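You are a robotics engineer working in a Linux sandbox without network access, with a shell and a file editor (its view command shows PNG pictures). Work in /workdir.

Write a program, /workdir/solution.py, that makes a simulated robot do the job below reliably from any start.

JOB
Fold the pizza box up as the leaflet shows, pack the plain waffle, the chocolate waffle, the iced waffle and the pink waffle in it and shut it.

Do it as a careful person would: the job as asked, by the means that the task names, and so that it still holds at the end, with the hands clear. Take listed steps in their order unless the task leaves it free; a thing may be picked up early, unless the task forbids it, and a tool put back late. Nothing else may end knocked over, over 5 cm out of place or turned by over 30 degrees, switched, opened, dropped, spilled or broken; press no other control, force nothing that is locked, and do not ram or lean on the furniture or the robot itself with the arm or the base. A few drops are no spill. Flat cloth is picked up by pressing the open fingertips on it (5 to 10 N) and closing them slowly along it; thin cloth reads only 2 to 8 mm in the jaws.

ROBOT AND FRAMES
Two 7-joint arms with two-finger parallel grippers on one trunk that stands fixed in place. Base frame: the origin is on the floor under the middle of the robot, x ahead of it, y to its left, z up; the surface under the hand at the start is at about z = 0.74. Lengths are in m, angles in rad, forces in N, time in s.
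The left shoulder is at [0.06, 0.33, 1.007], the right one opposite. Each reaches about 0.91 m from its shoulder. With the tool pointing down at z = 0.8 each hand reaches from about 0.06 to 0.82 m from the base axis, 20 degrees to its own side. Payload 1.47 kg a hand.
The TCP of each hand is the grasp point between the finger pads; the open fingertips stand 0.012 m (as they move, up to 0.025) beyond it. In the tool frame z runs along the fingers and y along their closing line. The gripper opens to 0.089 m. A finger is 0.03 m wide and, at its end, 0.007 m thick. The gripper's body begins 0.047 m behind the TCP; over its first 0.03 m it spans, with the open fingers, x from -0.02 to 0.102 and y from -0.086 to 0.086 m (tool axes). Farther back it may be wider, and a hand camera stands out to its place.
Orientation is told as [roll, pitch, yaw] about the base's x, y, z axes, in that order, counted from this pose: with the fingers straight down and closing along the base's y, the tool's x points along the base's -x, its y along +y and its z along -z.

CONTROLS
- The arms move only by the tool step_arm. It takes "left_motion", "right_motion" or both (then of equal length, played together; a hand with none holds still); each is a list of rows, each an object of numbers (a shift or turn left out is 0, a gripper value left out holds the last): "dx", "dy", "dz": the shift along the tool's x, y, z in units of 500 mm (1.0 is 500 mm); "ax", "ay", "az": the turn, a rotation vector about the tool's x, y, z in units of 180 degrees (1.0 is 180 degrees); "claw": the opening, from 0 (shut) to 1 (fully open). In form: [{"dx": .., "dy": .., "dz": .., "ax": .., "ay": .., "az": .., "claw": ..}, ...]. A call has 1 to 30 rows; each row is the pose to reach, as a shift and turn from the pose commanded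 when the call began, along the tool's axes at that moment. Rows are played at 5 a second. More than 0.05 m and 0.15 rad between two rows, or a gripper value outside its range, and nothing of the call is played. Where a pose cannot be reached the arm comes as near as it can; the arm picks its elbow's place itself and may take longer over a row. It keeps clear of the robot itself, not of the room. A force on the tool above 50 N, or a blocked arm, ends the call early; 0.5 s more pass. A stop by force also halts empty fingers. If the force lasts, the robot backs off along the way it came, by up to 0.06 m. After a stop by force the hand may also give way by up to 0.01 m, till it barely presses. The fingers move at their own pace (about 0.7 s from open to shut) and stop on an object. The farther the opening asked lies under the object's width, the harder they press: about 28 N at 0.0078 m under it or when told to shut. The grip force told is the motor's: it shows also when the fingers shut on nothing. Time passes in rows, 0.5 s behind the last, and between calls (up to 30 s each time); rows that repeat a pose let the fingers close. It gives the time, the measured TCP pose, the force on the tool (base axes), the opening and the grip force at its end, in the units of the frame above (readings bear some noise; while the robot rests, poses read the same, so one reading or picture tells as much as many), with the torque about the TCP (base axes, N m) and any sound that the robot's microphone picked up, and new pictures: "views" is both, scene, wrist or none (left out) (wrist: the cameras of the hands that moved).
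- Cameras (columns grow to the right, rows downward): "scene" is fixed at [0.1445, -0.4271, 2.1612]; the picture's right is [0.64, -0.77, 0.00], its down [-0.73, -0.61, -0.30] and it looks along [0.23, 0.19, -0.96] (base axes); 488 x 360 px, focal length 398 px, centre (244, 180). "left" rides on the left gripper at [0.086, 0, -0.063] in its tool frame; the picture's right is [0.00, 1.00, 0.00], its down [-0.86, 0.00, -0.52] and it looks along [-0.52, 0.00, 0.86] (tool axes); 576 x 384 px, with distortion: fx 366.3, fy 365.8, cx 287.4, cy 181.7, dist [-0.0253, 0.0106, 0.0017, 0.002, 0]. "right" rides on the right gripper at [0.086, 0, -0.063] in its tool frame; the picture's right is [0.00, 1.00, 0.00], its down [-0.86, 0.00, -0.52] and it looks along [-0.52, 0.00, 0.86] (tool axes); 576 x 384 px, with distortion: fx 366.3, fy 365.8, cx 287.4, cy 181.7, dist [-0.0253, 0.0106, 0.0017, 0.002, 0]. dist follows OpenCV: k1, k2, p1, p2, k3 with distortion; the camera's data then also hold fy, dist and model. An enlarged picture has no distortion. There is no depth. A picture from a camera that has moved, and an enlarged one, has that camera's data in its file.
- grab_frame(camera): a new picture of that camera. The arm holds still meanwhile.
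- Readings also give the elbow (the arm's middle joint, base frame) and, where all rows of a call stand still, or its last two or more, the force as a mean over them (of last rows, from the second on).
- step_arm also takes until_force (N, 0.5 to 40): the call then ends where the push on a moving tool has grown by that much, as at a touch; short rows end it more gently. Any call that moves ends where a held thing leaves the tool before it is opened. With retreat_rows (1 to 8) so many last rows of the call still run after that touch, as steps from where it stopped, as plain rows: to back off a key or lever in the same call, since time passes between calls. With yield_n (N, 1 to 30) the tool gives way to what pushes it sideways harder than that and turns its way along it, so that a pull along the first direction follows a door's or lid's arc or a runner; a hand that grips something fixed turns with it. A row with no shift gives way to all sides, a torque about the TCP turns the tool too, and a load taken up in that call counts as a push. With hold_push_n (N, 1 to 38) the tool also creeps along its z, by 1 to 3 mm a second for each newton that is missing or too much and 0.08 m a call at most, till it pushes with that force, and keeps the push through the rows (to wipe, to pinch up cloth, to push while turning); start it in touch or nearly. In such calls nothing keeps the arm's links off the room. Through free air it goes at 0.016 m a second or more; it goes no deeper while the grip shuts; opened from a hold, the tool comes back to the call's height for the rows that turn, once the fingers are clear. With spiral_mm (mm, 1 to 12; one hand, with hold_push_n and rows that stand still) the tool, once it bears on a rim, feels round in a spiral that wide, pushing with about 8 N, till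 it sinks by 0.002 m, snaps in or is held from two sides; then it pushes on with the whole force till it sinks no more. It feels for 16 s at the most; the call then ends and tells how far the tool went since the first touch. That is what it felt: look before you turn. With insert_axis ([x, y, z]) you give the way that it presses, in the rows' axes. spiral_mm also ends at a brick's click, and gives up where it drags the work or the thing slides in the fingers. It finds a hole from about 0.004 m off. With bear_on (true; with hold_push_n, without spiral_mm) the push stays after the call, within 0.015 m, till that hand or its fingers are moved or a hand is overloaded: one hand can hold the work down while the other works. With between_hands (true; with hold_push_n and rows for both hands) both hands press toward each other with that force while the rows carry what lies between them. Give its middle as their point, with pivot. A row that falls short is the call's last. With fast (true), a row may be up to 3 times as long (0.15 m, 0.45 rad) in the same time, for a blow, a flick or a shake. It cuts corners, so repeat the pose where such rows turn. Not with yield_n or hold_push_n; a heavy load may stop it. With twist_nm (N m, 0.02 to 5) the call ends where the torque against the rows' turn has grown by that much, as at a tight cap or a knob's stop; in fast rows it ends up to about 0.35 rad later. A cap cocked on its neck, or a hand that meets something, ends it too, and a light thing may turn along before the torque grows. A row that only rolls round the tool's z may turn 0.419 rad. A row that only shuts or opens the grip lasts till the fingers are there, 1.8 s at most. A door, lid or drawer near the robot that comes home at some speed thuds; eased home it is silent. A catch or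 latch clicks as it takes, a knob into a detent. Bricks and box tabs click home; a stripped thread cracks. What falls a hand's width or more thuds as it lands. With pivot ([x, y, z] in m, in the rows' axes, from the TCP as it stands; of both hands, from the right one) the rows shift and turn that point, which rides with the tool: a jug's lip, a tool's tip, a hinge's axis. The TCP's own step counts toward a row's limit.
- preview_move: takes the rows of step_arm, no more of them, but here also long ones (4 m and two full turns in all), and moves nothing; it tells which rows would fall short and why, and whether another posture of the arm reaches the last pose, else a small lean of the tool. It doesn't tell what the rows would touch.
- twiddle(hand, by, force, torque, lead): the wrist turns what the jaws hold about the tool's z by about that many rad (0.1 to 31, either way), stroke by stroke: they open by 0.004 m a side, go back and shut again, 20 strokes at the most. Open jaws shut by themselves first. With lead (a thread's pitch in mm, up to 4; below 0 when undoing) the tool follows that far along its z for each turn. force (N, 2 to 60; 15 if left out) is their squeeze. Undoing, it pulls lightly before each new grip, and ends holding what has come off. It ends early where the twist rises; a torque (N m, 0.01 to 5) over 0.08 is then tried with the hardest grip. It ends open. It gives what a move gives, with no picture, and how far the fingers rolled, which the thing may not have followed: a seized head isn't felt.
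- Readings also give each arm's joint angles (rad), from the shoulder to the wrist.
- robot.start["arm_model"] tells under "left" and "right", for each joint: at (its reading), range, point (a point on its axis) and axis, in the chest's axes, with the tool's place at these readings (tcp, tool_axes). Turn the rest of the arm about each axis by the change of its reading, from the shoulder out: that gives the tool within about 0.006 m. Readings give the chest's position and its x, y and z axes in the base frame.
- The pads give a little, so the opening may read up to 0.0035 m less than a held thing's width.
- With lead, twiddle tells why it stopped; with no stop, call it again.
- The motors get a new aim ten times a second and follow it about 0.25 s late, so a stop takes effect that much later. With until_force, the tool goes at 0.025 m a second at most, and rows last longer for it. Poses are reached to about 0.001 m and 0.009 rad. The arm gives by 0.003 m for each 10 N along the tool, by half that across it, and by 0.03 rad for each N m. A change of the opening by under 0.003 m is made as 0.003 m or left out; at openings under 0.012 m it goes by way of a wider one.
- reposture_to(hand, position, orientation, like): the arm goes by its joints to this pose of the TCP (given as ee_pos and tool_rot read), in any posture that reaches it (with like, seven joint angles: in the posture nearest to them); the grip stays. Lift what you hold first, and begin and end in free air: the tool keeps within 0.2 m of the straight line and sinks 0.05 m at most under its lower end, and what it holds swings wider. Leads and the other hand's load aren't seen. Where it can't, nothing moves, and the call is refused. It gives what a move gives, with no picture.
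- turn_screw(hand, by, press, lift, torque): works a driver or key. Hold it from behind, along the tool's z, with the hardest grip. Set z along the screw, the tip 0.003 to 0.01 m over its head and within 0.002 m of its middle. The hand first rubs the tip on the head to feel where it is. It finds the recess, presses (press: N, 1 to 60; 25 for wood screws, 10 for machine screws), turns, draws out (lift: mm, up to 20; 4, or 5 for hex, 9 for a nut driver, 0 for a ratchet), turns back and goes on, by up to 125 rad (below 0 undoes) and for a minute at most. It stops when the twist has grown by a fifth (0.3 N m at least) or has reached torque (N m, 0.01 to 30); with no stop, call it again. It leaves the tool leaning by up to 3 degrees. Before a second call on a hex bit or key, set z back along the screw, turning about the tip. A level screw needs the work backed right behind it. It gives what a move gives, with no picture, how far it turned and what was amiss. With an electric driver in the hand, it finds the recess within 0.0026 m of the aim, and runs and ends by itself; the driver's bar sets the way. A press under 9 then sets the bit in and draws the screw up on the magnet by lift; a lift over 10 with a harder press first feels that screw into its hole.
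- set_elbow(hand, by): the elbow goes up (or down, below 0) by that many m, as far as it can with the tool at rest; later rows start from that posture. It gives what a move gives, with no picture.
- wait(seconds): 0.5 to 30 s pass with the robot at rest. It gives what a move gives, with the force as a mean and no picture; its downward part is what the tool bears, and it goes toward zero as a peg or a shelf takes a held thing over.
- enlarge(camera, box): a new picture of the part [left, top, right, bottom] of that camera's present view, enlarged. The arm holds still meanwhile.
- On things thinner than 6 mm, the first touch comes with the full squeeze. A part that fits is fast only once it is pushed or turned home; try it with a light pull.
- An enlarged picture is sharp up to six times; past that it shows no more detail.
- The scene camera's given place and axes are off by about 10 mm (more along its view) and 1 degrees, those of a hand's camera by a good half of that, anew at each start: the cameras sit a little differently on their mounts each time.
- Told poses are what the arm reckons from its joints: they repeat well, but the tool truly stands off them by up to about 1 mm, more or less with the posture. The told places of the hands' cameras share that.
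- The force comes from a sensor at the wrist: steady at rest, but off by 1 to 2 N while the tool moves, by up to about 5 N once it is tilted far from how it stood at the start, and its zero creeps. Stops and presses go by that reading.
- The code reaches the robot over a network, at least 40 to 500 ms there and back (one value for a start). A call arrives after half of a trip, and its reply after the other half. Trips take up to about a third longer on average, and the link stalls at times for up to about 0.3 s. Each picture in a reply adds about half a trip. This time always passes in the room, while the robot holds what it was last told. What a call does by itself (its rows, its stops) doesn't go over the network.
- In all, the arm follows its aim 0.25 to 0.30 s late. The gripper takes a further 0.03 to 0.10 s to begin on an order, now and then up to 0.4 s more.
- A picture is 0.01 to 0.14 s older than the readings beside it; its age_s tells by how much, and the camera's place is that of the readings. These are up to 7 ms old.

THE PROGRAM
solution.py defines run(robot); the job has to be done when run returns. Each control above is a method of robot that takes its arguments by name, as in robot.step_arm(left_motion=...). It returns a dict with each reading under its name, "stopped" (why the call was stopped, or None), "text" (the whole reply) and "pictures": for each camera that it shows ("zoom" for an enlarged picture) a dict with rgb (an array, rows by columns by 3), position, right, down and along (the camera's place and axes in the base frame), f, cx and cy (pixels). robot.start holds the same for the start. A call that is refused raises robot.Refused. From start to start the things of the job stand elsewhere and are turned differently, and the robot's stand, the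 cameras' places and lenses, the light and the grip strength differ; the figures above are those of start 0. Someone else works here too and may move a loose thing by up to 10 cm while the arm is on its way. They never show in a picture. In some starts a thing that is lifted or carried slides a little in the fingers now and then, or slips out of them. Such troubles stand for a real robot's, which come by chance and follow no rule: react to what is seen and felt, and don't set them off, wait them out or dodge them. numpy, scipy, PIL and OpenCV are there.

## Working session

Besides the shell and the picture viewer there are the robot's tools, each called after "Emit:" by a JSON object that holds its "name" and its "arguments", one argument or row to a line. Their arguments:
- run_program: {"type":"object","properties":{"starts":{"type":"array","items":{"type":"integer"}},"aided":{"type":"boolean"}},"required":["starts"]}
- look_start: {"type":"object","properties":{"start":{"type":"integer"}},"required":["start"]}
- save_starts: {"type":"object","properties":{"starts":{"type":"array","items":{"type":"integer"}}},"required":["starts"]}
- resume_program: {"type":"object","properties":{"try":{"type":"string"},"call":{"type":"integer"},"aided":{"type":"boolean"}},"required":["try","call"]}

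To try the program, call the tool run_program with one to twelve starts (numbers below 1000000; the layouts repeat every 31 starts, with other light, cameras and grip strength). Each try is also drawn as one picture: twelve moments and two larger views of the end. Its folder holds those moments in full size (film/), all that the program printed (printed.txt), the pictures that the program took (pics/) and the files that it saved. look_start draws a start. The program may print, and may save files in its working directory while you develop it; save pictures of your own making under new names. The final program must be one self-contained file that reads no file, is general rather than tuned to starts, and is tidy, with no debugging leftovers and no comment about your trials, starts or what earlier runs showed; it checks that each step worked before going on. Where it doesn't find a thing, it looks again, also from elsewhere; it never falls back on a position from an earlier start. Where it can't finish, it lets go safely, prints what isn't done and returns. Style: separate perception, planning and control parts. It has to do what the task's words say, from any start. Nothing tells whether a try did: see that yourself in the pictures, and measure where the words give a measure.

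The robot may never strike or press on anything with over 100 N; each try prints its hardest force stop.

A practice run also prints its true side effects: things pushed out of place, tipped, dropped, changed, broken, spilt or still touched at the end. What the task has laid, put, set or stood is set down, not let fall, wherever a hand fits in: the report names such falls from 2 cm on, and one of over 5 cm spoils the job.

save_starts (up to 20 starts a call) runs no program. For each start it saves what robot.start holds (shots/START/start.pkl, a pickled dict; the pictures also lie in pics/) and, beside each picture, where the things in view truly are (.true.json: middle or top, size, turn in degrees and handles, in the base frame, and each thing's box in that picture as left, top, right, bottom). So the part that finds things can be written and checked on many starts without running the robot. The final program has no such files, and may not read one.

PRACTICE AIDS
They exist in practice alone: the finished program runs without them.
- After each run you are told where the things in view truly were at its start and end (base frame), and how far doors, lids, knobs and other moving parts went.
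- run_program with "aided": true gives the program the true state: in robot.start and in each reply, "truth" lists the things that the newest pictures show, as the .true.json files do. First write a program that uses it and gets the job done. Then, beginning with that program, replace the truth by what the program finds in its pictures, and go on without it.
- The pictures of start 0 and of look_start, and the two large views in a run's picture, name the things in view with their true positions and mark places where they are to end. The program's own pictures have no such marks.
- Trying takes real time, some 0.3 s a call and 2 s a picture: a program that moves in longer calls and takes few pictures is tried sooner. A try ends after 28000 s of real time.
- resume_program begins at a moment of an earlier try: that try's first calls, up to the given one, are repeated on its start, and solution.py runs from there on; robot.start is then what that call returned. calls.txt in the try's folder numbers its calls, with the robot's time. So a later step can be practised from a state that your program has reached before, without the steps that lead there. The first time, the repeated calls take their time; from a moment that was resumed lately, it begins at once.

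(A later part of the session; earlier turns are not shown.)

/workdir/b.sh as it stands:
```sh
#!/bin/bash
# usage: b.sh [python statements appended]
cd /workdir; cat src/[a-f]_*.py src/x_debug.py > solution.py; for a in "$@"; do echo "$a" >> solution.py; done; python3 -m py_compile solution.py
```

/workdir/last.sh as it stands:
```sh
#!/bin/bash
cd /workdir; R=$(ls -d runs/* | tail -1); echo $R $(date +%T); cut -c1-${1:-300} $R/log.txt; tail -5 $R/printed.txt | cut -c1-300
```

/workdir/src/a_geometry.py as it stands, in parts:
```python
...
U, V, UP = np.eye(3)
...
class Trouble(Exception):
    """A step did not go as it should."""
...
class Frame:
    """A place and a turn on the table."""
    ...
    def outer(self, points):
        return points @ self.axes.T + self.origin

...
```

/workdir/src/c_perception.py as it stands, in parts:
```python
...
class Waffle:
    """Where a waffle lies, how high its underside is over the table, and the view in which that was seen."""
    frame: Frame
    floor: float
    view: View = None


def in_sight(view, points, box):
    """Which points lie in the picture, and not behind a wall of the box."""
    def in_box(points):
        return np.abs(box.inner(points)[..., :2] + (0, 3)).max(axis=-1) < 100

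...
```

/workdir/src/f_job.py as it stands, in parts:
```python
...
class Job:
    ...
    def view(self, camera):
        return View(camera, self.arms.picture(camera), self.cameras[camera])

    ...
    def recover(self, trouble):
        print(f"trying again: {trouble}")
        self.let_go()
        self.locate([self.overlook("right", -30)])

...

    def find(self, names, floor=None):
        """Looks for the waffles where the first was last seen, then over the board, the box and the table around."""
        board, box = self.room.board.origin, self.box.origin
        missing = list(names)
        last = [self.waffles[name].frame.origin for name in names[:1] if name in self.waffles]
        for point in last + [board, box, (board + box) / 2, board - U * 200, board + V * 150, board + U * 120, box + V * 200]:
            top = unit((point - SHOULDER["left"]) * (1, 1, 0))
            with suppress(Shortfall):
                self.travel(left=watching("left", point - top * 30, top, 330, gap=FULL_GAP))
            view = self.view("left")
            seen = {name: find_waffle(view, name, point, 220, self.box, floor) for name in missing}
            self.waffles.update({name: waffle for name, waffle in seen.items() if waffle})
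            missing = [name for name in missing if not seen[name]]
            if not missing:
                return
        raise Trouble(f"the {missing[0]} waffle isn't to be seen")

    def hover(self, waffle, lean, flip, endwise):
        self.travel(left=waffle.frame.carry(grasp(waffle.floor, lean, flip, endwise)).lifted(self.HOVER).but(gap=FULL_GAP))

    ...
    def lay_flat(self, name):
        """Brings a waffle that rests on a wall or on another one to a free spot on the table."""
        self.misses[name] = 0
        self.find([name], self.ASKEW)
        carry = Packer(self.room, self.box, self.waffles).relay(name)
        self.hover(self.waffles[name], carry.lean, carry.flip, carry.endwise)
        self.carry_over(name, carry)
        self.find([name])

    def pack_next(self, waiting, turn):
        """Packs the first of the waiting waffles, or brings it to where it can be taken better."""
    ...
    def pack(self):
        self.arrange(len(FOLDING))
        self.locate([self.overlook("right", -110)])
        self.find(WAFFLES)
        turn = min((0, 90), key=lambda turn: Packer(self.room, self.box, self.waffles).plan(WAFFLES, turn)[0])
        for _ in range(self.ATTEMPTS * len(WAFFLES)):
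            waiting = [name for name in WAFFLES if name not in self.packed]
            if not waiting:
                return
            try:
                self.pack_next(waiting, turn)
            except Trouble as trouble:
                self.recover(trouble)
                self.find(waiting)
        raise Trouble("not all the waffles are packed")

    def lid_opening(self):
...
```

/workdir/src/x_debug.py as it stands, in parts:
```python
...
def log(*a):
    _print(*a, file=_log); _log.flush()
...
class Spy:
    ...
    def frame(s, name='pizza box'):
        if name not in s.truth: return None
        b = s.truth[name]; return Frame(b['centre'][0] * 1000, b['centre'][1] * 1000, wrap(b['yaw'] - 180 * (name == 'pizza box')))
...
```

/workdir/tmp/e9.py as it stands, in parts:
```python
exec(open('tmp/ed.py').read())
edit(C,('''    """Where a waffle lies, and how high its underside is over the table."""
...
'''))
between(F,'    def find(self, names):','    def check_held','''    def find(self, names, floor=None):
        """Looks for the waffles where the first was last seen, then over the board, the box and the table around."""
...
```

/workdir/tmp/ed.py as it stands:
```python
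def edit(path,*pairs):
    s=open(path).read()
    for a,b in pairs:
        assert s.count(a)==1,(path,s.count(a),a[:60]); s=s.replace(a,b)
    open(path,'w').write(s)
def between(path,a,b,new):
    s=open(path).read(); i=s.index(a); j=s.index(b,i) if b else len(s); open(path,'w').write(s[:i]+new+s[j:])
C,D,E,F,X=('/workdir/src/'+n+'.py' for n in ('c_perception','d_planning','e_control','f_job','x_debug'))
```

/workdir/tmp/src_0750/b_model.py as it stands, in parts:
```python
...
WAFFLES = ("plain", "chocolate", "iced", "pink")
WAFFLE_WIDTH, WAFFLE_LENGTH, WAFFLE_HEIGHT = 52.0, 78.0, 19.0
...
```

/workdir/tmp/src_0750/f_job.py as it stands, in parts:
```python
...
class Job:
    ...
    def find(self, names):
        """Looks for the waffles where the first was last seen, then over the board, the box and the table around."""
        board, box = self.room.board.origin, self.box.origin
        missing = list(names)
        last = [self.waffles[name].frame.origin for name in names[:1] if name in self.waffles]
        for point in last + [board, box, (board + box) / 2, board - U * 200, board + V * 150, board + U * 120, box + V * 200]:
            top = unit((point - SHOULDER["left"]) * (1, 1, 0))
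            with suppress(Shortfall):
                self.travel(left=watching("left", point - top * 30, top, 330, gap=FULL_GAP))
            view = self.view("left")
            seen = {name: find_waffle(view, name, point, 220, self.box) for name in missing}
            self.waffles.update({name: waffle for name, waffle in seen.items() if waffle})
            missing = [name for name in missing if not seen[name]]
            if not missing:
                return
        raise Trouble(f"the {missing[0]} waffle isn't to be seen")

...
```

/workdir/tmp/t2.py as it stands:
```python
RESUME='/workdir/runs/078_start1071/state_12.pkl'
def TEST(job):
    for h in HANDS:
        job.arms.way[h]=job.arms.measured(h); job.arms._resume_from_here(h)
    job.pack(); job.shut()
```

```bash
cd /workdir; ./last.sh 170 | grep -v '^    #'
```

```text
runs/081_start1071 08:40:05
== 12 call 484 t=0 
  #486 fit right [ 414.2 -124.6   -7.1] agr 0.69 err [-0.6 -1.7 -0.1]
  #488 spot plain [0.482, -0.098, 0.774] 37
  #488 spot chocolate [561. 203. 272.] 8.0 in box [105.  343.3] err [-3.1 -1.8 -1. ] [0.563, 0.2, 0.757] 0
  #488 spot iced [695. 125. 271.] 8.0 in box [247.7 282.5] err [-1. -1.  0.] [0.696, 0.124, 0.757] 0
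  #488 spot pink [687. 213. 277.] 8.0 in box [228.8 368.8] err [-1.1 -0.9  0. ] [0.688, 0.212, 0.757] 0
  #490 spot plain [495.  -90.6  89. ] 3.0 in box [76.  43.8] err [-8.9 12.   6. ] [0.482, -0.098, 0.774] 37
  #492 fit right [ 414.4 -124.5   -7.1] agr 0.74 err [-0.5 -1.5 -0.1]
  #494 spot plain [0.482, -0.098, 0.774] 37
!! trying again: the plain waffle isn't where it was
  #499 fit right [ 414.4 -124.2   -7.1] agr 0.80 err [-0.4 -1.3 -0.1]
  #501 spot plain [481.2 -94.2  87. ] 3.0 in box [62.6 38.1] err [-3.7 -1.3  4. ] [0.482, -0.098, 0.774] 37
  #501 spot chocolate [0.563, 0.2, 0.757] 0
  #501 spot iced [0.696, 0.124, 0.757] 0
  #501 spot pink [0.688, 0.212, 0.757] 0
  #503 spot chocolate [561. 202. 272.] 8.0 in box [105.2 341.8] err [-2.1 -1.9 -1. ] [0.563, 0.2, 0.757] 0
  #503 spot iced [695. 125. 271.] 8.0 in box [247.7 281.9] err [-1. -1.  0.] [0.696, 0.124, 0.757] 0
  #503 spot pink [687. 213. 277.] 8.0 in box [228.9 368.3] err [-1.1 -0.9  0. ] [0.688, 0.212, 0.757] 0
  #505 fit right [ 414.1 -124.5   -7.1] agr 0.76 err [-0.7 -1.6 -0.1]
  #507 spot plain [0.482, -0.098, 0.774] 37
!! trying again: the plain waffle isn't where it was
  #512 fit right [ 414.2 -123.8   -7.1] agr 0.80 err [-0.7 -0.9 -0.1]
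  #514 spot plain [482.9 -93.8  87. ] 3.0 in box [64.5 38.3] err [-4.3  0.4  4. ] [0.482, -0.098, 0.774] 37
  #514 spot chocolate [0.563, 0.2, 0.757] 0
  #514 spot iced [0.696, 0.124, 0.757] 0
  #514 spot pink [0.688, 0.212, 0.757] 0
  #516 spot chocolate [562. 203. 272.] 8.0 in box [106.5 342.5] err [-3.  -0.8 -1. ] [0.563, 0.2, 0.757] 0
  #516 spot iced [695. 125. 271.] 8.0 in box [248.1 281.5] err [-1. -1.  0.] [0.696, 0.124, 0.757] 0
  #516 spot pink [687. 213. 277.] 8.0 in box [229.4 367.8] err [-1.1 -0.9  0. ] [0.688, 0.212, 0.757] 0
  #518 spot plain [482.9 -96.8 177. ] 25.0 in box [64.9 35.3] err [ -1.3   0.8 -86. ] [0.482, -0.098, 0.774] 37
  take plain 0 -1 True [-27.5 204.    0. ]
!! trying again: the plain waffle isn't in the fingers
  #531 fit right [ 414.  -123.5   -7. ] agr 0.81 err [-0.9 -0.6 -0. ]
  #533 spot plain [ 480.8 -110.7   84. ] 3.0 in box [64.7 20.9] err [12.8  0.4  1. ] [0.482, -0.098, 0.774] 37
  #533 spot chocolate [0.563, 0.2, 0.757] 0
  #533 spot iced [0.696, 0.124, 0.757] 0
  #533 spot pink [0.688, 0.212, 0.757] 0
  #535 spot chocolate [562. 203. 272.] 8.0 in box [106.9 342.2] err [-3.  -0.8 -1. ] [0.563, 0.2, 0.757] 0
  #535 spot iced [695. 125. 271.] 8.0 in box [248.5 281.1] err [-1. -1.  0.] [0.696, 0.124, 0.757] 0
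  #535 spot pink [687. 213. 277.] 8.0 in box [229.7 367.4] err [-1.1 -0.9  0. ] [0.688, 0.212, 0.757] 0
  #537 fit right [ 414.3 -124.8   -7.1] agr 0.77 err [-0.5 -1.8 -0.1]
  #539 spot plain [0.482, -0.098, 0.774] 37
!! trying again: the plain waffle isn't where it was
  #544 fit right [ 414.2 -123.7   -7.1] agr 0.80 err [-0.7 -0.8 -0.1]
  #546 spot plain [ 481.1 -110.    85. ] 3.0 in box [64.6 21.9] err [12.   0.5  2. ] [0.482, -0.098, 0.774] 37
  #546 spot chocolate [0.563, 0.2, 0.757] 0
  #546 spot iced [0.696, 0.124, 0.757] 0
  #546 spot pink [0.688, 0.212, 0.757] 0
  #548 spot chocolate [562. 202. 272.] 8.0 in box [106.5 341.5] err [-2.  -0.9 -1. ] [0.563, 0.2, 0.757] 0
  #548 spot iced [695. 124. 271.] 8.0 in box [248.1 280.5] err [-0. -1.  0.] [0.696, 0.124, 0.757] 0
  #548 spot pink [687. 213. 277.] 8.0 in box [229.2 367.8] err [-1.1 -0.9  0. ] [0.688, 0.212, 0.757] 0
  #550 fit right [ 414.3 -124.3   -7.1] agr 0.77 err [-0.6 -1.4 -0.1]
  #552 spot plain [0.482, -0.098, 0.774] 37
!! trying again: the plain waffle isn't where it was
  #557 fit right [ 414.3 -123.9   -7.1] agr 0.82 err [-0.5 -1.  -0.1]
  #559 spot plain [0.482, -0.098, 0.774] 37
  #559 spot chocolate [0.563, 0.2, 0.757] 0
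  #559 spot iced [0.696, 0.124, 0.757] 0
  #559 spot pink [0.688, 0.212, 0.757] 0
  #561 spot plain [0.482, -0.098, 0.774] 37
  #561 spot chocolate [561. 203. 272.] 8.0 in box [105.1 342.6] err [-3.1 -1.8 -1. ] [0.563, 0.2, 0.757] 0
  #561 spot iced [695. 124. 271.] 8.0 in box [247.9 280.7] err [-0. -1.  0.] [0.696, 0.124, 0.757] 0
  #561 spot pink [687. 213. 277.] 8.0 in box [228.9 368. ] err [-1.1 -0.9  0. ] [0.688, 0.212, 0.757] 0
  #563 spot plain [494.1 -90.9  89. ] 3.0 in box [75.1 42.6] err [-8.5 11.2  6. ] [0.482, -0.098, 0.774] 37
  #565 spot plain [0.482, -0.098, 0.774] 37
  #567 spot plain [0.482, -0.098, 0.774] 37
  #569 spot plain [490.3 -96.9   0. ] 25.0 in box [72.1 36.2] err [ -2.1   8.2 -83. ] [0.482, -0.098, 0.774] 37
  take plain 0 1 True [-27.8 204.1   0. ]
!! trying again: the plain waffle isn't in the fingers
  #582 fit right [ 414.1 -124.3   -7. ] agr 0.80 err [-0.7 -1.4 -0. ]
  #584 spot plain [ 480.2 -110.9   84. ] 3.0 in box [64.  21.4] err [13.  -0.2  1. ] [0.482, -0.098, 0.774] 37
  #584 spot chocolate [0.563, 0.2, 0.757] 0
  #584 spot iced [0.696, 0.124, 0.757] 0
  #584 spot pink [0.688, 0.212, 0.757] 0
  #586 spot chocolate [561. 203. 272.] 8.0 in box [105.8 342.8] err [-3.1 -1.8 -1. ] [0.563, 0.2, 0.757] 0
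  #586 spot iced [695. 125. 271.] 8.0 in box [248.3 281.7] err [-1. -1.  0.] [0.696, 0.124, 0.757] 0
  #586 spot pink [687. 213. 277.] 8.0 in box [229.6 368.1] err [-1.1 -0.9  0. ] [0.688, 0.212, 0.757] 0
  #588 fit right [ 413.9 -125.1   -7.1] agr 0.74 err [-0.8 -2.2 -0.1]
  #590 spot plain [0.482, -0.098, 0.774] 37
!! trying again: the plain waffle isn't where it was
  #595 fit right [ 414.1 -124.    -7.1] agr 0.80 err [-0.8 -1.1 -0.1]
  #597 spot plain [482.2 -91.7  90. ] 3.0 in box [63.6 40.5] err [-6.3 -0.5  7. ] [0.482, -0.098, 0.774] 37
  #597 spot chocolate [0.563, 0.2, 0.757] 0
  #597 spot iced [0.696, 0.124, 0.757] 0
  #597 spot pink [0.688, 0.212, 0.757] 0
  #599 spot chocolate [562. 203. 272.] 8.0 in box [106.4 342.7] err [-3.  -0.8 -1. ] [0.563, 0.2, 0.757] 0
  #599 spot iced [695. 125. 271.] 8.0 in box [248.  281.7] err [-1. -1.  0.] [0.696, 0.124, 0.757] 0
  #599 spot pink [687. 213. 277.] 8.0 in box [229.2 368.1] err [-1.1 -0.9  0. ] [0.688, 0.212, 0.757] 0
  #601 fit right [ 414.2 -124.7   -7.1] agr 0.78 err [-0.5 -1.8 -0.1]
  #603 spot plain [0.482, -0.098, 0.774] 37
!! trying again: the plain waffle isn't where it was
  #608 fit right [ 414.3 -124.2   -7.1] agr 0.82 err [-0.5 -1.2 -0.1]
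  #610 spot plain [ 480.3 -110.8   84. ] 3.0 in box [63.8 21.4] err [12.9 -0.1  1. ] [0.482, -0.098, 0.774] 37
  #610 spot chocolate [0.563, 0.2, 0.757] 0
  #610 spot iced [0.696, 0.124, 0.757] 0
  #610 spot pink [0.688, 0.212, 0.757] 0
  #612 spot chocolate [561. 203. 272.] 8.0 in box [105.4 342.7] err [-3.1 -1.8 -1. ] [0.563, 0.2, 0.757] 0
  #612 spot iced [695. 125. 271.] 8.0 in box [247.9 281.8] err [-1. -1.  0.] [0.696, 0.124, 0.757] 0
  #612 spot pink [687. 213. 277.] 8.0 in box [229.2 368.1] err [-1.1 -0.9  0. ] [0.688, 0.212, 0.757] 0
  #614 spot plain [0.482, -0.098, 0.774] 37
  #616 spot plain [0.482, -0.098, 0.774] 37
  #618 spot plain [489.3 -97.2   0. ] 25.0 in box [71.1 36. ] err [ -1.7   7.2 -83. ] [0.482, -0.098, 0.774] 37
  take plain 0 1 True [-27.6 204.3   0. ]
!! trying again: the plain waffle isn't in the fingers
  #631 fit right [ 414.4 -124.    -7.1] agr 0.81 err [-0.5 -1.1 -0.1]
  #633 spot plain [481.3 -93.2  90. ] 3.0 in box [62.6 38.9] err [-4.7 -1.3  7. ] [0.482, -0.098, 0.774] 37
  #633 spot chocolate [0.563, 0.2, 0.757] 0
  #633 spot iced [0.696, 0.124, 0.757] 0
  #633 spot pink [0.688, 0.212, 0.757] 0
  #635 spot chocolate [562. 203. 272.] 8.0 in box [106.1 342.7] err [-3.  -0.8 -1. ] [0.563, 0.2, 0.757] 0
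  #635 spot iced [695. 125. 271.] 8.0 in box [247.7 281.7] err [-1. -1.  0.] [0.696, 0.124, 0.757] 0
  #635 spot pink [687. 213. 277.] 8.0 in box [228.9 368.1] err [-1.1 -0.9  0. ] [0.688, 0.212, 0.757] 0
  #637 fit right [ 414.2 -124.5   -7.1] agr 0.77 err [-0.6 -1.6 -0.1]
  #639 spot plain [0.482, -0.098, 0.774] 37
!! trying again: the plain waffle isn't where it was
  #644 fit right [ 414.4 -124.    -7. ] agr 0.80 err [-0.5 -1.1 -0. ]
  #646 spot plain [482.3 -94.1  87. ] 3.0 in box [63.7 38. ] err [-3.9 -0.2  4. ] [0.482, -0.098, 0.774] 37
  #646 spot chocolate [0.563, 0.2, 0.757] 0
  #646 spot iced [0.696, 0.124, 0.757] 0
  #646 spot pink [0.688, 0.212, 0.757] 0
  #648 spot chocolate [561. 203. 272.] 8.0 in box [105.4 342.5] err [-3.1 -1.8 -1. ] [0.563, 0.2, 0.757] 0
  #648 spot iced [695. 125. 271.] 8.0 in box [248.  281.6] err [-1. -1.  0.] [0.696, 0.124, 0.757] 0
  #648 spot pink [687. 213. 277.] 8.0 in box [229.2 367.9] err [-1.1 -0.9  0. ] [0.688, 0.212, 0.757] 0
  #650 fit right [ 414.4 -124.6   -7.1] agr 0.78 err [-0.4 -1.6 -0.1]
  #652 spot plain [0.482, -0.098, 0.774] 37
!! trying again: the plain waffle isn't where it was
  #657 fit right [ 414.3 -124.2   -7.1] agr 0.80 err [-0.5 -1.3 -0.1]
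  #659 spot plain [482.2 -93.4  90. ] 3.0 in box [63.6 39. ] err [-4.6 -0.4  7. ] [0.482, -0.098, 0.774] 37
  #659 spot chocolate [551.8 172.6 188. ] 8.0 in box [ 99.9 311.5] err [ 26.8 -12.6 -85. ] [0.563, 0.2, 0.757] 0
  #659 spot iced [0.696, 0.124, 0.757] 0
  #659 spot pink [0.688, 0.212, 0.757] 0
  #661 spot iced [695. 125. 271.] 8.0 in box [247.8 281.9] err [-1. -1.  0.] [0.696, 0.124, 0.757] 0
  #661 spot pink [687. 213. 277.] 8.0 in box [229.  368.3] err [-1.1 -0.9  0. ] [0.688, 0.212, 0.757] 0
  #663 spot plain [484.2 -97.4 177. ] 25.0 in box [66.1 35.3] err [ -0.9   2.1 -86. ] [0.482, -0.098, 0.774] 37
  take plain 0 -1 True [-27.7 204.4   0. ]
!! trying again: the plain waffle isn't in the fingers
   #675 jump
  #679 fit right [ 414.2 -124.    -7. ] agr 0.82 err [-0.7 -1.1 -0. ]
  #681 spot plain [481.2 -93.4  90. ] 3.0 in box [62.7 38.7] err [-4.5 -1.4  7. ] [0.482, -0.098, 0.774] 37
  #681 spot chocolate [0.563, 0.2, 0.757] 0
  #681 spot iced [0.696, 0.124, 0.757] 0
  #681 spot pink [0.688, 0.212, 0.757] 0
  #683 spot chocolate [561. 203. 272.] 8.0 in box [105.6 342.6] err [-3.1 -1.8 -1. ] [0.563, 0.2, 0.757] 0
  #683 spot iced [695. 125. 271.] 8.0 in box [248.1 281.6] err [-1. -1.  0.] [0.696, 0.124, 0.757] 0
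  #683 spot pink [687. 213. 277.] 8.0 in box [229.4 367.9] err [-1.1 -0.9  0. ] [0.688, 0.212, 0.757] 0
  #685 fit right [ 414.4 -124.7   -7.1] agr 0.73 err [-0.4 -1.7 -0.1]
  #687 spot plain [0.482, -0.098, 0.774] 37
!! trying again: the plain waffle isn't where it was
  #692 fit right [ 414.4 -123.9   -7.1] agr 0.80 err [-0.5 -0.9 -0.1]
  #694 spot plain [ 480.3 -111.2   84. ] 3.0 in box [63.8 20.7] err [13.3 -0.1  1. ] [0.482, -0.098, 0.774] 37
  #694 spot chocolate [0.563, 0.2, 0.757] 0
  #694 spot iced [0.696, 0.124, 0.757] 0
  #694 spot pink [0.688, 0.212, 0.757] 0
  #696 spot chocolate [562. 203. 272.] 8.0 in box [106.1 342.6] err [-3.  -0.8 -1. ] [0.563, 0.2, 0.757] 0
  #696 spot iced [695. 125. 271.] 8.0 in box [247.7 281.7] err [-1. -1.  0.] [0.696, 0.124, 0.757] 0
  #696 spot pink [687. 213. 277.] 8.0 in box [228.9 368. ] err [-1.1 -0.9  0. ] [0.688, 0.212, 0.757] 0
  #698 fit right [ 414.5 -124.5   -7.1] agr 0.74 err [-0.4 -1.6 -0.1]
  #700 spot plain [0.482, -0.098, 0.774] 37
!! trying again: the plain waffle isn't where it was
  #705 fit right [ 414.2 -124.2   -7. ] agr 0.81 err [-0.7 -1.3 -0. ]
  #707 spot plain [0.482, -0.098, 0.774] 37
  #707 spot chocolate [0.563, 0.2, 0.757] 0
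  #707 spot iced [0.696, 0.124, 0.757] 0
  #707 spot pink [0.688, 0.212, 0.757] 0
  #709 spot plain [0.482, -0.098, 0.774] 37
  #709 spot chocolate [562. 202. 272.] 8.0 in box [106.7 341.9] err [-2.  -0.9 -1. ] [0.563, 0.2, 0.757] 0
  #709 spot iced [695. 124. 271.] 8.0 in box [248.3 280.8] err [-0. -1.  0.] [0.696, 0.124, 0.757] 0
  #709 spot pink [687. 213. 277.] 8.0 in box [229.4 368.1] err [-1.1 -0.9  0. ] [0.688, 0.212, 0.757] 0
  #711 spot plain [494.  -90.2  90. ] 3.0 in box [75.  43.5] err [-9.2 10.9  7. ] [0.482, -0.098, 0.774] 37
  #713 spot plain [0.482, -0.098, 0.774] 37
  #715 spot plain [0.482, -0.098, 0.774] 37
  #717 spot plain [490.2 -97.2   0. ] 25.0 in box [72.1 36.1] err [ -1.8   8.  -83. ] [0.482, -0.098, 0.774] 37
  take plain 0 1 True [-27.4 204.4   0. ]
!! trying again: the plain waffle isn't in the fingers
  #730 fit right [ 414.  -124.1   -7. ] agr 0.81 err [-0.8 -1.2 -0. ]
  #732 spot plain [ 480.  -110.1   84. ] 3.0 in box [63.8 21.9] err [12.3 -0.5  1. ] [0.482, -0.098, 0.774] 37
  #732 spot chocolate [0.563, 0.2, 0.757] 0
  #732 spot iced [0.696, 0.124, 0.757] 0
  #732 spot pink [0.688, 0.212, 0.757] 0
  #734 spot chocolate [561. 202. 272.] 8.0 in box [106.1 341.6] err [-2.1 -1.9 -1. ] [0.563, 0.2, 0.757] 0
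  #734 spot iced [695. 125. 271.] 8.0 in box [248.5 281.5] err [-1. -1.  0.] [0.696, 0.124, 0.757] 0
  #734 spot pink [687. 213. 277.] 8.0 in box [229.8 367.9] err [-1.1 -0.9  0. ] [0.688, 0.212, 0.757] 0
  #736 fit right [ 414.5 -124.6   -7.1] agr 0.75 err [-0.3 -1.7 -0.1]
  #738 spot plain [0.482, -0.098, 0.774] 37
!! trying again: the plain waffle isn't where it was
  #743 fit right [ 414.2 -123.9   -7.1] agr 0.80 err [-0.7 -0.9 -0.1]
  #745 spot plain [482.2 -92.   90. ] 3.0 in box [63.6 40. ] err [-6.  -0.5  7. ] [0.482, -0.098, 0.774] 37
  #745 spot chocolate [0.563, 0.2, 0.757] 0
  #745 spot iced [0.696, 0.124, 0.757] 0
  #745 spot pink [0.688, 0.212, 0.757] 0
  #747 spot chocolate [561. 203. 272.] 8.0 in box [105.4 342.5] err [-3.1 -1.8 -1. ] [0.563, 0.2, 0.757] 0
  #747 spot iced [695. 125. 271.] 8.0 in box [248.  281.6] err [-1. -1.  0.] [0.696, 0.124, 0.757] 0
  #747 spot pink [687. 213. 277.] 8.0 in box [229.2 367.9] err [-1.1 -0.9  0. ] [0.688, 0.212, 0.757] 0
  #749 fit right [ 414.4 -124.6   -7.1] agr 0.80 err [-0.4 -1.6 -0.1]
  #751 spot plain [0.482, -0.098, 0.774] 37
!! trying again: the plain waffle isn't where it was
  #756 fit right [ 414.2 -123.9   -7. ] agr 0.81 err [-0.6 -1.  -0. ]
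  #758 spot plain [482.2 -94.   87. ] 3.0 in box [63.8 38. ] err [-4.  -0.2  4. ] [0.482, -0.098, 0.774] 37
  #758 spot chocolate [0.563, 0.2, 0.757] 0
  #758 spot iced [0.696, 0.124, 0.757] 0
  #758 spot pink [0.688, 0.212, 0.757] 0
  #760 spot chocolate [562. 203. 272.] 8.0 in box [106.5 342.5] err [-3.  -0.8 -1. ] [0.563, 0.2, 0.757] 0
  #760 spot iced [695. 125. 271.] 8.0 in box [248.1 281.4] err [-1. -1.  0.] [0.696, 0.124, 0.757] 0
  #760 spot pink [687. 213. 277.] 8.0 in box [229.4 367.8] err [-1.1 -0.9  0. ] [0.688, 0.212, 0.757] 0
  #762 spot plain [483.2 -97.    0. ] 25.0 in box [65.2 35.1] err [ -1.2   1.1 -83. ] [0.482, -0.098, 0.774] 37
  take plain 0 1 True [-27.5 204.    0. ]
!! trying again: the plain waffle isn't in the fingers
  #775 fit right [ 414.4 -123.9   -7.1] agr 0.82 err [-0.5 -1.  -0.1]
  #777 spot plain [ 481.1 -111.    84. ] 3.0 in box [64.6 21. ] err [13.   0.7  1. ] [0.482, -0.098, 0.774] 37
  #777 spot chocolate [0.563, 0.2, 0.757] 0
  #777 spot iced [0.696, 0.124, 0.757] 0
  #777 spot pink [0.688, 0.212, 0.757] 0
  #779 spot chocolate [562. 202. 272.] 8.0 in box [106.4 341.6] err [-2.  -0.9 -1. ] [0.563, 0.2, 0.757] 0
  #779 spot iced [695. 124. 271.] 8.0 in box [248.  280.5] err [-0. -1.  0.] [0.696, 0.124, 0.757] 0
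  #779 spot pink [687. 213. 277.] 8.0 in box [229.1 367.9] err [-1.1 -0.9  0. ] [0.688, 0.212, 0.757] 0
  #781 fit right [ 414.2 -124.7   -7.1] agr 0.73 err [-0.6 -1.7 -0.1]
  #783 spot plain [0.482, -0.098, 0.774] 37
!! trying again: the plain waffle isn't where it was
  #788 fit right [ 414.  -124.1   -7. ] agr 0.81 err [-0.8 -1.2 -0. ]
  #790 spot plain [0.482, -0.098, 0.774] 37
  #790 spot chocolate [0.563, 0.2, 0.757] 0
  #790 spot iced [0.696, 0.124, 0.757] 0
  #790 spot pink [0.688, 0.212, 0.757] 0
  #792 spot plain [0.482, -0.098, 0.774] 37
  #792 spot chocolate [561. 202. 273.] 8.0 in box [106.  341.7] err [-2.1 -1.9  0. ] [0.563, 0.2, 0.757] 0
  #792 spot iced [695. 124. 271.] 8.0 in box [248.5 280.6] err [-0. -1.  0.] [0.696, 0.124, 0.757] 0
  #792 spot pink [687. 213. 277.] 8.0 in box [229.7 368. ] err [-1.1 -0.9  0. ] [0.688, 0.212, 0.757] 0
  #794 spot plain [494.8 -91.1  88. ] 3.0 in box [76.2 42.6] err [-8.4 11.9  5. ] [0.482, -0.098, 0.774] 37
  #796 fit right [ 414.7 -124.7   -7.2] agr 0.74 err [-0.1 -1.7 -0.2]
  #798 spot plain [0.482, -0.098, 0.774] 37
!! trying again: the plain waffle isn't where it was
  #803 fit right [ 414.2 -124.    -7. ] agr 0.81 err [-0.7 -1.1 -0. ]
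  #805 spot plain [ 479.8 -111.    84. ] 3.0 in box [63.6 21. ] err [13.1 -0.6  1. ] [0.482, -0.098, 0.774] 37
  #805 spot chocolate [563.4 187.  273. ] 8.0 in box [110.  326.9] err [13.  -0.3  0. ] [0.563, 0.2, 0.757] 0
  #805 spot iced [0.696, 0.124, 0.757] 0
  #805 spot pink [0.688, 0.212, 0.757] 0
  #807 spot iced [695. 125. 271.] 8.0 in box [248.2 281.5] err [-1. -1.  0.] [0.696, 0.124, 0.757] 0
  #807 spot pink [687. 213. 277.] 8.0 in box [229.5 367.9] err [-1.1 -0.9  0. ] [0.688, 0.212, 0.757] 0
  #809 spot plain [0.482, -0.098, 0.774] 37
  #811 spot plain [0.482, -0.098, 0.774] 37
  #813 spot plain [0.482, -0.098, 0.774] 37
  #815 spot plain [0.482, -0.098, 0.774] 37
  #817 spot plain [0.482, -0.098, 0.774] 37
  #819 spot plain [0.482, -0.098, 0.774] 37
  #821 spot plain [0.482, -0.098, 0.774] 37
  #823 spot plain [0.482, -0.098, 0.774] 37
!! trying again: the plain waffle isn't to be seen
  #827 fit right [ 414.2 -124.2   -7. ] agr 0.80 err [-0.6 -1.3 -0. ]
  #829 spot plain [0.482, -0.098, 0.774] 37
  #829 spot chocolate [0.563, 0.2, 0.757] 0
  #829 spot iced [0.696, 0.124, 0.757] 0
  #829 spot pink [0.688, 0.212, 0.757] 0
  #831 spot plain [0.482, -0.098, 0.774] 37
  #831 spot chocolate [562. 203. 272.] 8.0 in box [106.5 342.8] err [-3.  -0.8 -1. ] [0.563, 0.2, 0.757] 0
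  #831 spot iced [695. 125. 271.] 8.0 in box [248.1 281.8] err [-1. -1.  0.] [0.696, 0.124, 0.757] 0
  #831 spot pink [687. 213. 277.] 8.0 in box [229.3 368.1] err [-1.1 -0.9  0. ] [0.688, 0.212, 0.757] 0
  #833 spot plain [ 493.  -108.2   90. ] 3.0 in box [76.2 25.6] err [ 8.8 12.2  7. ] [0.482, -0.098, 0.774] 37
  #835 fit right [ 414.3 -124.8   -7.1] agr 0.78 err [-0.5 -1.8 -0.1]
  #837 spot plain [0.482, -0.098, 0.774] 37
!! trying again: the plain waffle isn't where it was
  #842 fit right [ 414.3 -124.    -7.1] agr 0.80 err [-0.5 -1.1 -0.1]
  #844 spot plain [481.2 -92.   90. ] 3.0 in box [62.4 40. ] err [-5.8 -1.6  7. ] [0.482, -0.098, 0.774] 37
  #844 spot chocolate [0.563, 0.2, 0.757] 0
  #844 spot iced [0.696, 0.124, 0.757] 0
  #844 spot pink [0.688, 0.212, 0.757] 0
  #846 spot chocolate [562. 203. 272.] 8.0 in box [106.3 342.7] err [-3.  -0.8 -1. ] [0.563, 0.2, 0.757] 0
  #846 spot iced [695. 125. 271.] 8.0 in box [247.9 281.6] err [-1. -1.  0.] [0.696, 0.124, 0.757] 0
  #846 spot pink [687. 213. 277.] 8.0 in box [229.2 367.9] err [-1.1 -0.9  0. ] [0.688, 0.212, 0.757] 0
  #848 fit right [ 414.3 -124.5   -7.1] agr 0.77 err [-0.5 -1.6 -0.1]
  #850 spot plain [0.482, -0.098, 0.774] 37
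!! trying again: the plain waffle isn't where it was
  #855 fit right [ 414.1 -124.1   -7. ] agr 0.79 err [-0.7 -1.2 -0. ]
  #857 spot plain [481.9 -93.   90. ] 3.0 in box [63.5 39.1] err [-4.9 -0.7  7. ] [0.482, -0.098, 0.774] 37
  #857 spot chocolate [0.563, 0.2, 0.757] 0
  #857 spot iced [0.696, 0.124, 0.757] 0
  #857 spot pink [0.688, 0.212, 0.757] 0
  #859 spot chocolate [562. 203. 272.] 8.0 in box [106.9 342.7] err [-3.  -0.8 -1. ] [0.563, 0.2, 0.757] 0
  #859 spot iced [695. 125. 271.] 8.0 in box [248.4 281.5] err [-1. -1.  0.] [0.696, 0.124, 0.757] 0
  #859 spot pink [687. 213. 277.] 8.0 in box [229.7 367.8] err [-1.1 -0.9  0. ] [0.688, 0.212, 0.757] 0
  #861 spot plain [483.9 -97.    0. ] 25.0 in box [66.  35.4] err [ -1.2   1.8 -83. ] [0.482, -0.098, 0.774] 37
  take plain 0 1 True [-27.3 204.3   0. ]
!! trying again: the plain waffle isn't in the fingers
  #874 fit right [ 414.2 -124.    -7. ] agr 0.79 err [-0.7 -1.1 -0. ]
  #876 spot plain [481.9 -93.   90. ] 3.0 in box [63.4 39. ] err [-4.9 -0.7  7. ] [0.482, -0.098, 0.774] 37
  #876 spot chocolate [0.563, 0.2, 0.757] 0
  #876 spot iced [0.696, 0.124, 0.757] 0
  #876 spot pink [0.688, 0.212, 0.757] 0
  #878 spot chocolate [562. 203. 272.] 8.0 in box [106.6 342.6] err [-3.  -0.8 -1. ] [0.563, 0.2, 0.757] 0
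  #878 spot iced [695. 125. 271.] 8.0 in box [248.2 281.5] err [-1. -1.  0.] [0.696, 0.124, 0.757] 0
  #878 spot pink [687. 213. 277.] 8.0 in box [229.4 367.9] err [-1.1 -0.9  0. ] [0.688, 0.212, 0.757] 0
Traceback (most recent call last):
  File "solution.py", line 2026, in run
    if TEST: return TEST(job)
                    ~~~~^^^^^
  File "solution.py", line 2038, in TEST
    job.pack(); job.shut()
    ~~~~~~~~^^
  File "solution.py", line 1987, in pack
    def pack(s): s.save(12); _Job.pack(s)
                             ~~~~~~~~~^^^
  File "solution.py", line 1879, in pack
    raise Trouble("not all the waffles are packed")
<run_path>.Trouble: not all the waffles are packed

end 2013.2 BW=28 fW=98 nW=96 FL=47
trying again: the plain waffle isn't where it was
trying again: the plain waffle isn't to be seen
trying again: the plain waffle isn't where it was
trying again: the plain waffle isn't where it was
trying again: the plain waffle isn't in the fingers
```

```bash
cd /workdir; cat > tmp/e10.py <<'EOF'
exec(open('tmp/ed.py').read())
edit(C,('''    view: View = None
''','''    view: View = None

    def propped(self, floor):
        """Where it is if it lies at that height instead, on the same line of sight."""
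        sight = self.view.told_place - self.frame.outer(UP * (self.floor + WAFFLE_HEIGHT))
        return Waffle(Frame(*(self.frame.origin + sight * (floor - self.floor) / sight[2])[:2], self.frame.turn), floor)
'''))
edit(F,('''def find(self, names, floor=None):''','''def find(self, names):'''),
('''220, self.box, floor) for''','''220, self.box) for'''),
('''            if not missing:
                return
        raise Trouble(f"the {missing[0]} waffle isn't to be seen")
''','''            if not missing:
                return
        for name in missing:
            if name == names[0] or name not in self.waffles:
                raise Trouble(f"the {name} waffle isn't to be seen")
'''),
('''        self.find([name], self.ASKEW)
''','''        self.find([name])
        self.waffles[name] = self.waffles[name].propped(self.ASKEW)
'''),
('''            try:
                self.pack_next(waiting, turn)
            except Trouble as trouble:
                self.recover(trouble)
                self.find(waiting)
''','''            try:
                if unsure:
                    self.find(waiting)
                unsure = False
                self.pack_next(waiting, turn)
            except Trouble as trouble:
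                self.recover(trouble)
                unsure = True
'''),
('''        for _ in range(self.ATTEMPTS * len(WAFFLES)):
''','''        unsure = False
        for _ in range(self.ATTEMPTS * len(WAFFLES)):
'''))
EOF
python3 tmp/e10.py; ./b.sh "$(cat tmp/t2.py)"; cat > short.sh <<'EOF'
#!/bin/bash
# usage: short.sh run [lines]: the log without routine lines
cd /workdir; R=${1:-$(ls -d runs/* | tail -1)}; echo $R $(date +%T); grep -v -E '^    #|fit (right|left)|spot .*\[0\.[0-9]+, .*\] 0$|press |heard|edge' $R/log.txt | cut -c1-170 | head -${2:-50}
EOF
chmod +x short.sh
```

```text
(no output)
```

Emit:
{"name": "resume_program", "arguments": {
  "try": "078_start1071",
  "call": 503,
  "aided": true
}}

```text
start 1071: the program ran to its end; ended at 1348 s after 136 calls; force stops 0; side effects: none; picture: runs/082_start1071/film.png
truly, at the start (base frame, m): pizza box middle [0.42, -0.226, 0.741], turned 159.0 degrees; plain waffle middle [0.571, 0.113, 0.757], turned -82.0 degrees; pizza box inside top [0.419, -0.228, 0.743], turned 159.0 degrees; chocolate waffle middle [0.563, 0.2, 0.757], turned -87.0 degrees; iced waffle middle [0.696, 0.124, 0.757], turned -89.0 degrees; pink waffle middle [0.688, 0.212, 0.757], turned -83.0 degrees; pizza box front wall middle [0.467, -0.105, 0.741], turned to -0.0 degrees (shut 90.0, open 0.0); pizza box right side middle [0.303, -0.181, 0.741], turned to 0.0 degrees (shut 90.0, open 0.0); pizza box wall top middle [0.477, -0.079, 0.741], turned to 0.0 degrees (shut 90.0, open 0.0); pizza box left side middle [0.537, -0.272, 0.741], turned to 0.0 degrees (shut 90.0, open 0.0); pizza box right front ear middle [0.351, -0.057, 0.741], turned to -0.0 degrees (shut 90.0, open 0.0); pizza box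 inner wall middle [0.487, -0.054, 0.741], turned to 0.0 degrees (shut 90.0, open 0.0); pizza box back wall middle [0.372, -0.348, 0.741], turned to -0.0 degrees (shut 90.0, open 0.0); pizza box left front ear middle [0.585, -0.149, 0.741], turned to -0.0 degrees (shut 90.0, open 0.0); pizza box right back ear middle [0.255, -0.302, 0.741], turned to 0.0 degrees (shut 90.0, open 0.0); pizza box left back ear middle [0.489, -0.393, 0.741], turned to 0.0 degrees (shut 90.0, open 0.0)
truly, at the end (base frame, m): pizza box inside top [0.415, -0.121, 0.743], turned 173.0 degrees; pizza box wall top middle [0.428, -0.016, 0.79], turned to 86.7 degrees (shut 90.0, open 0.0); pizza box lid middle [0.414, -0.126, 0.788], turned to 93.2 degrees (shut 90.0, open 0.0); pizza box lid flap middle [0.427, -0.025, 0.768], turned to 86.5 degrees (shut 90.0, open 0.0); pizza box inner wall middle [0.427, -0.02, 0.766], turned to 92.4 degrees (shut 90.0, open 0.0); pizza box front wall middle [0.428, -0.013, 0.766], turned to 89.4 degrees (shut 90.0, open 0.0); pizza box left front ear middle [0.499, -0.025, 0.766], turned to 89.6 degrees (shut 90.0, open 0.0); pizza box left lid wing middle [0.509, -0.134, 0.77], turned to 97.3 degrees (shut 90.0, open 0.0); pizza box left side middle [0.516, -0.131, 0.766], turned to 89.5 degrees (shut 90.0, open 0.0); pizza box back wall middle [0.402, -0.226, 0.766], turned to 87.4 degrees (shut 90.0, open 0.0); pizza box right lid wing middle [0.32, -0.112, 0.769], turned to 95.6 degrees (shut 90.0, open 0.0); pizza box right side middle [0.315, -0.107, 0.766], turned to 90.6 degrees (shut 90.0, open 0.0); pizza box left back ear middle [0.477, -0.231, 0.766], turned to 89.4 degrees (shut 90.0, open 0.0); pizza box leaflet middle [0.757, -0.184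, 0.873], turned -98.0 degrees; waffle board middle [0.629, 0.162, 0.744], turned -85.0 degrees
truly, parts that move: pizza box front wall turns from 90 (shut) to 0 (open) degrees: -0 at the start, -0 to 89.4 on the way, 89.4 at the end; pizza box right side turns from 90 (shut) to 0 (open) degrees: 0 at the start, 0 to 90.6 on the way, 90.6 at the end; pizza box wall top turns from 90 (shut) to 0 (open) degrees: 0 at the start, 0 to 86.7 on the way, 86.7 at the end; pizza box left side turns from 90 (shut) to 0 (open) degrees: 0 at the start, 0 to 89.5 on the way, 89.5 at the end; pizza box right front ear turns from 90 (shut) to 0 (open) degrees: -0 at the start, -0 to -0 on the way, -0 at the end; pizza box inner wall turns from 90 (shut) to 0 (open) degrees: 0 at the start, 0 to 92.4 on the way, 92.4 at the end; pizza box back wall turns from 90 (shut) to 0 (open) degrees: -0 at the start, -0 to 90.5 on the way, 87.4 at the end; pizza box left front ear turns from 90 (shut) to 0 (open) degrees: -0 at the start, -0 to 89.6 on the way, 89.6 at the end
trying again: the plain waffle isn't where it was
trying again: the plain waffle isn't where it was
```

```bash
cd /workdir; ./short.sh
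```

```text
runs/082_start1071 08:47:32
== 12 call 484 t=0 
  #488 spot plain [0.482, -0.098, 0.774] 37
  #490 spot plain [495.1 -90.6  89. ] 3.0 in box [75.9 43.8] err [-8.9 12.1  6. ] [0.482, -0.098, 0.774] 37
  #494 spot plain [0.482, -0.098, 0.774] 37
!! trying again: the plain waffle isn't where it was
  #501 spot plain [ 481.6 -111.8   84. ] 3.0 in box [65.6 20.4] err [13.7  1.3  1. ] [0.482, -0.098, 0.774] 37
  #507 spot plain [0.482, -0.098, 0.774] 37
!! trying again: the plain waffle isn't where it was
  #514 spot plain [482.6 -91.6  90. ] 3.0 in box [64.2 40.3] err [-6.4 -0.2  7. ] [0.482, -0.098, 0.774] 37
  #518 spot plain [482.6 -93.6  87. ] 3.0 in box [64.4 38.4] err [-4.5  0.1  4. ] [0.482, -0.098, 0.774] 37
  take plain 0 -1 False [-27.3 203.9   0. ]
   gap 47.0 0.0479 1.7
  take plain 0 -1 False [44.  34.5  0. ]
   drift 0
   gap 47.0 0.0479 1.9
  take chocolate 0 1 False [-44.  -38.5   0. ]
   drift 1
   gap 47.0 0.0479 2.1
  take iced 0 1 False [ 44.  -38.5   0. ]
   drift 0
   gap 47.0 0.0479 1.8
  take pink 0 1 False [-44.   34.5   0. ]
   drift 1
   gap 47.0 0.0483 1.7
== 13 call 597 t=1292 BW=28 FL=47
  opening 150.6 44 BW=28 fW=98 nW=96 FL=47
  play shut form 0 margin [18.7]
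  opening 3.9 89 BW=87 LID=93 fW=97 nW=96 FL=86
== 14 call 620 t=1348 BW=87 LID=93 fW=97 nW=96 FL=86
end 1347.5 BW=87 LID=93 fW=97 nW=96 FL=86
```

```bash
cd /workdir; ./b.sh "RESUME='/workdir/runs/078_start1059/state_11.pkl'" "UNTIL=11"
```

```text
(no output)
```

Emit:
{"name": "resume_program", "arguments": {
  "try": "078_start1059",
  "call": 292,
  "aided": true
}}

```text
start 1059: the program ran to its end; ended at 701 s after 31 calls; force stops 0; side effects: none; picture: runs/083_start1059/film.png
truly, at the start (base frame, m): pizza box middle [0.61, -0.138, 0.741], turned 175.0 degrees; plain waffle middle [0.86, 0.246, 0.757], turned 26.0 degrees; pizza box inside top [0.609, -0.14, 0.743], turned 175.0 degrees; chocolate waffle middle [0.779, 0.211, 0.757], turned 21.0 degrees; iced waffle middle [0.81, 0.361, 0.757], turned 19.0 degrees; pink waffle middle [0.73, 0.326, 0.757], turned 25.0 degrees; pizza box right side middle [0.484, -0.127, 0.741], turned to 0.0 degrees (shut 90.0, open 0.0); pizza box right back ear middle [0.473, -0.256, 0.741], turned to 0.0 degrees (shut 90.0, open 0.0); pizza box right front ear middle [0.496, 0.005, 0.741], turned to -0.0 degrees (shut 90.0, open 0.0); pizza box back wall middle [0.598, -0.268, 0.741], turned to -0.0 degrees (shut 90.0, open 0.0); pizza box front wall middle [0.621, -0.008, 0.741], turned to -0.0 degrees (shut 90.0, open 0.0); pizza box wall top middle [0.624, 0.02, 0.741], turned to 0.0 degrees (shut 90.0, open 0.0); pizza box inner wall middle [0.626, 0.046, 0.741], turned to 0.0 degrees (shut 90.0, open 0.0); pizza box right lid wing middle [0.471, -0.386, 0.741], turned to 0.0 degrees (shut 90.0, open 0.0); pizza box left side middle [0.735, -0.149, 0.741], turned to 0.0 degrees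 (shut 90.0, open 0.0); pizza box lid middle [0.587, -0.393, 0.741], turned to 0.0 degrees (shut 90.0, open 0.0)
truly, at the end (base frame, m): pizza box middle [0.569, -0.046, 0.741], turned -173.0 degrees; plain waffle middle [0.86, 0.246, 0.757], turned 26.0 degrees; pizza box inside top [0.569, -0.047, 0.743], turned -173.0 degrees; chocolate waffle middle [0.779, 0.211, 0.757], turned 21.0 degrees; iced waffle middle [0.81, 0.361, 0.757], turned 19.0 degrees; pink waffle middle [0.73, 0.326, 0.757], turned 25.0 degrees; pizza box wall top middle [0.556, 0.057, 0.79], turned to 86.9 degrees (shut 90.0, open 0.0); pizza box inner wall middle [0.556, 0.053, 0.766], turned to 92.3 degrees (shut 90.0, open 0.0); pizza box left side middle [0.669, -0.033, 0.766], turned to 89.8 degrees (shut 90.0, open 0.0); pizza box right side middle [0.468, -0.058, 0.766], turned to 89.9 degrees (shut 90.0, open 0.0); pizza box left front ear middle [0.627, 0.066, 0.766], turned to 89.6 degrees (shut 90.0, open 0.0); pizza box right front ear middle [0.484, 0.048, 0.766], turned to 89.6 degrees (shut 90.0, open 0.0); pizza box lid flap middle [0.611, -0.381, 0.87], turned to 47.8 degrees (shut 90.0, open 0.0); pizza box left back ear middle [0.656, -0.139, 0.766], turned to 88.3 degrees (shut 90.0, open 0.0); pizza box right back ear middle [0.508, -0.158, 0.765], turned to 88.5 degrees (shut 90.0, open 0.0); pizza box back wall middle [0.585, -0.173, 0.752], turned to 27.0 degrees (shut 90.0, open 0.0)
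truly, parts that move: pizza box right side turns from 90 (shut) to 0 (open) degrees: 0 at the start, 0 to 161.6 on the way, 89.9 at the end; pizza box right back ear turns from 90 (shut) to 0 (open) degrees: 0 at the start, -78.9 to 171.8 on the way, 88.5 at the end; pizza box right front ear turns from 90 (shut) to 0 (open) degrees: -0 at the start, -78.9 to 165.7 on the way, 89.6 at the end; pizza box back wall turns from 90 (shut) to 0 (open) degrees: -0 at the start, -0 to 90.5 on the way, 27 at the end; pizza box front wall turns from 90 (shut) to 0 (open) degrees: -0 at the start, -0 to 90.6 on the way, 89.4 at the end; pizza box wall top turns from 90 (shut) to 0 (open) degrees: 0 at the start, 0 to 96.4 on the way, 86.9 at the end; pizza box inner wall turns from 90 (shut) to 0 (open) degrees: 0 at the start, 0 to 107.9 on the way, 92.3 at the end; pizza box right lid wing turns from 90 (shut) to 0 (open) degrees: 0 at the start, -0.3 to 0.3 on the way, 0.3 at the end
```

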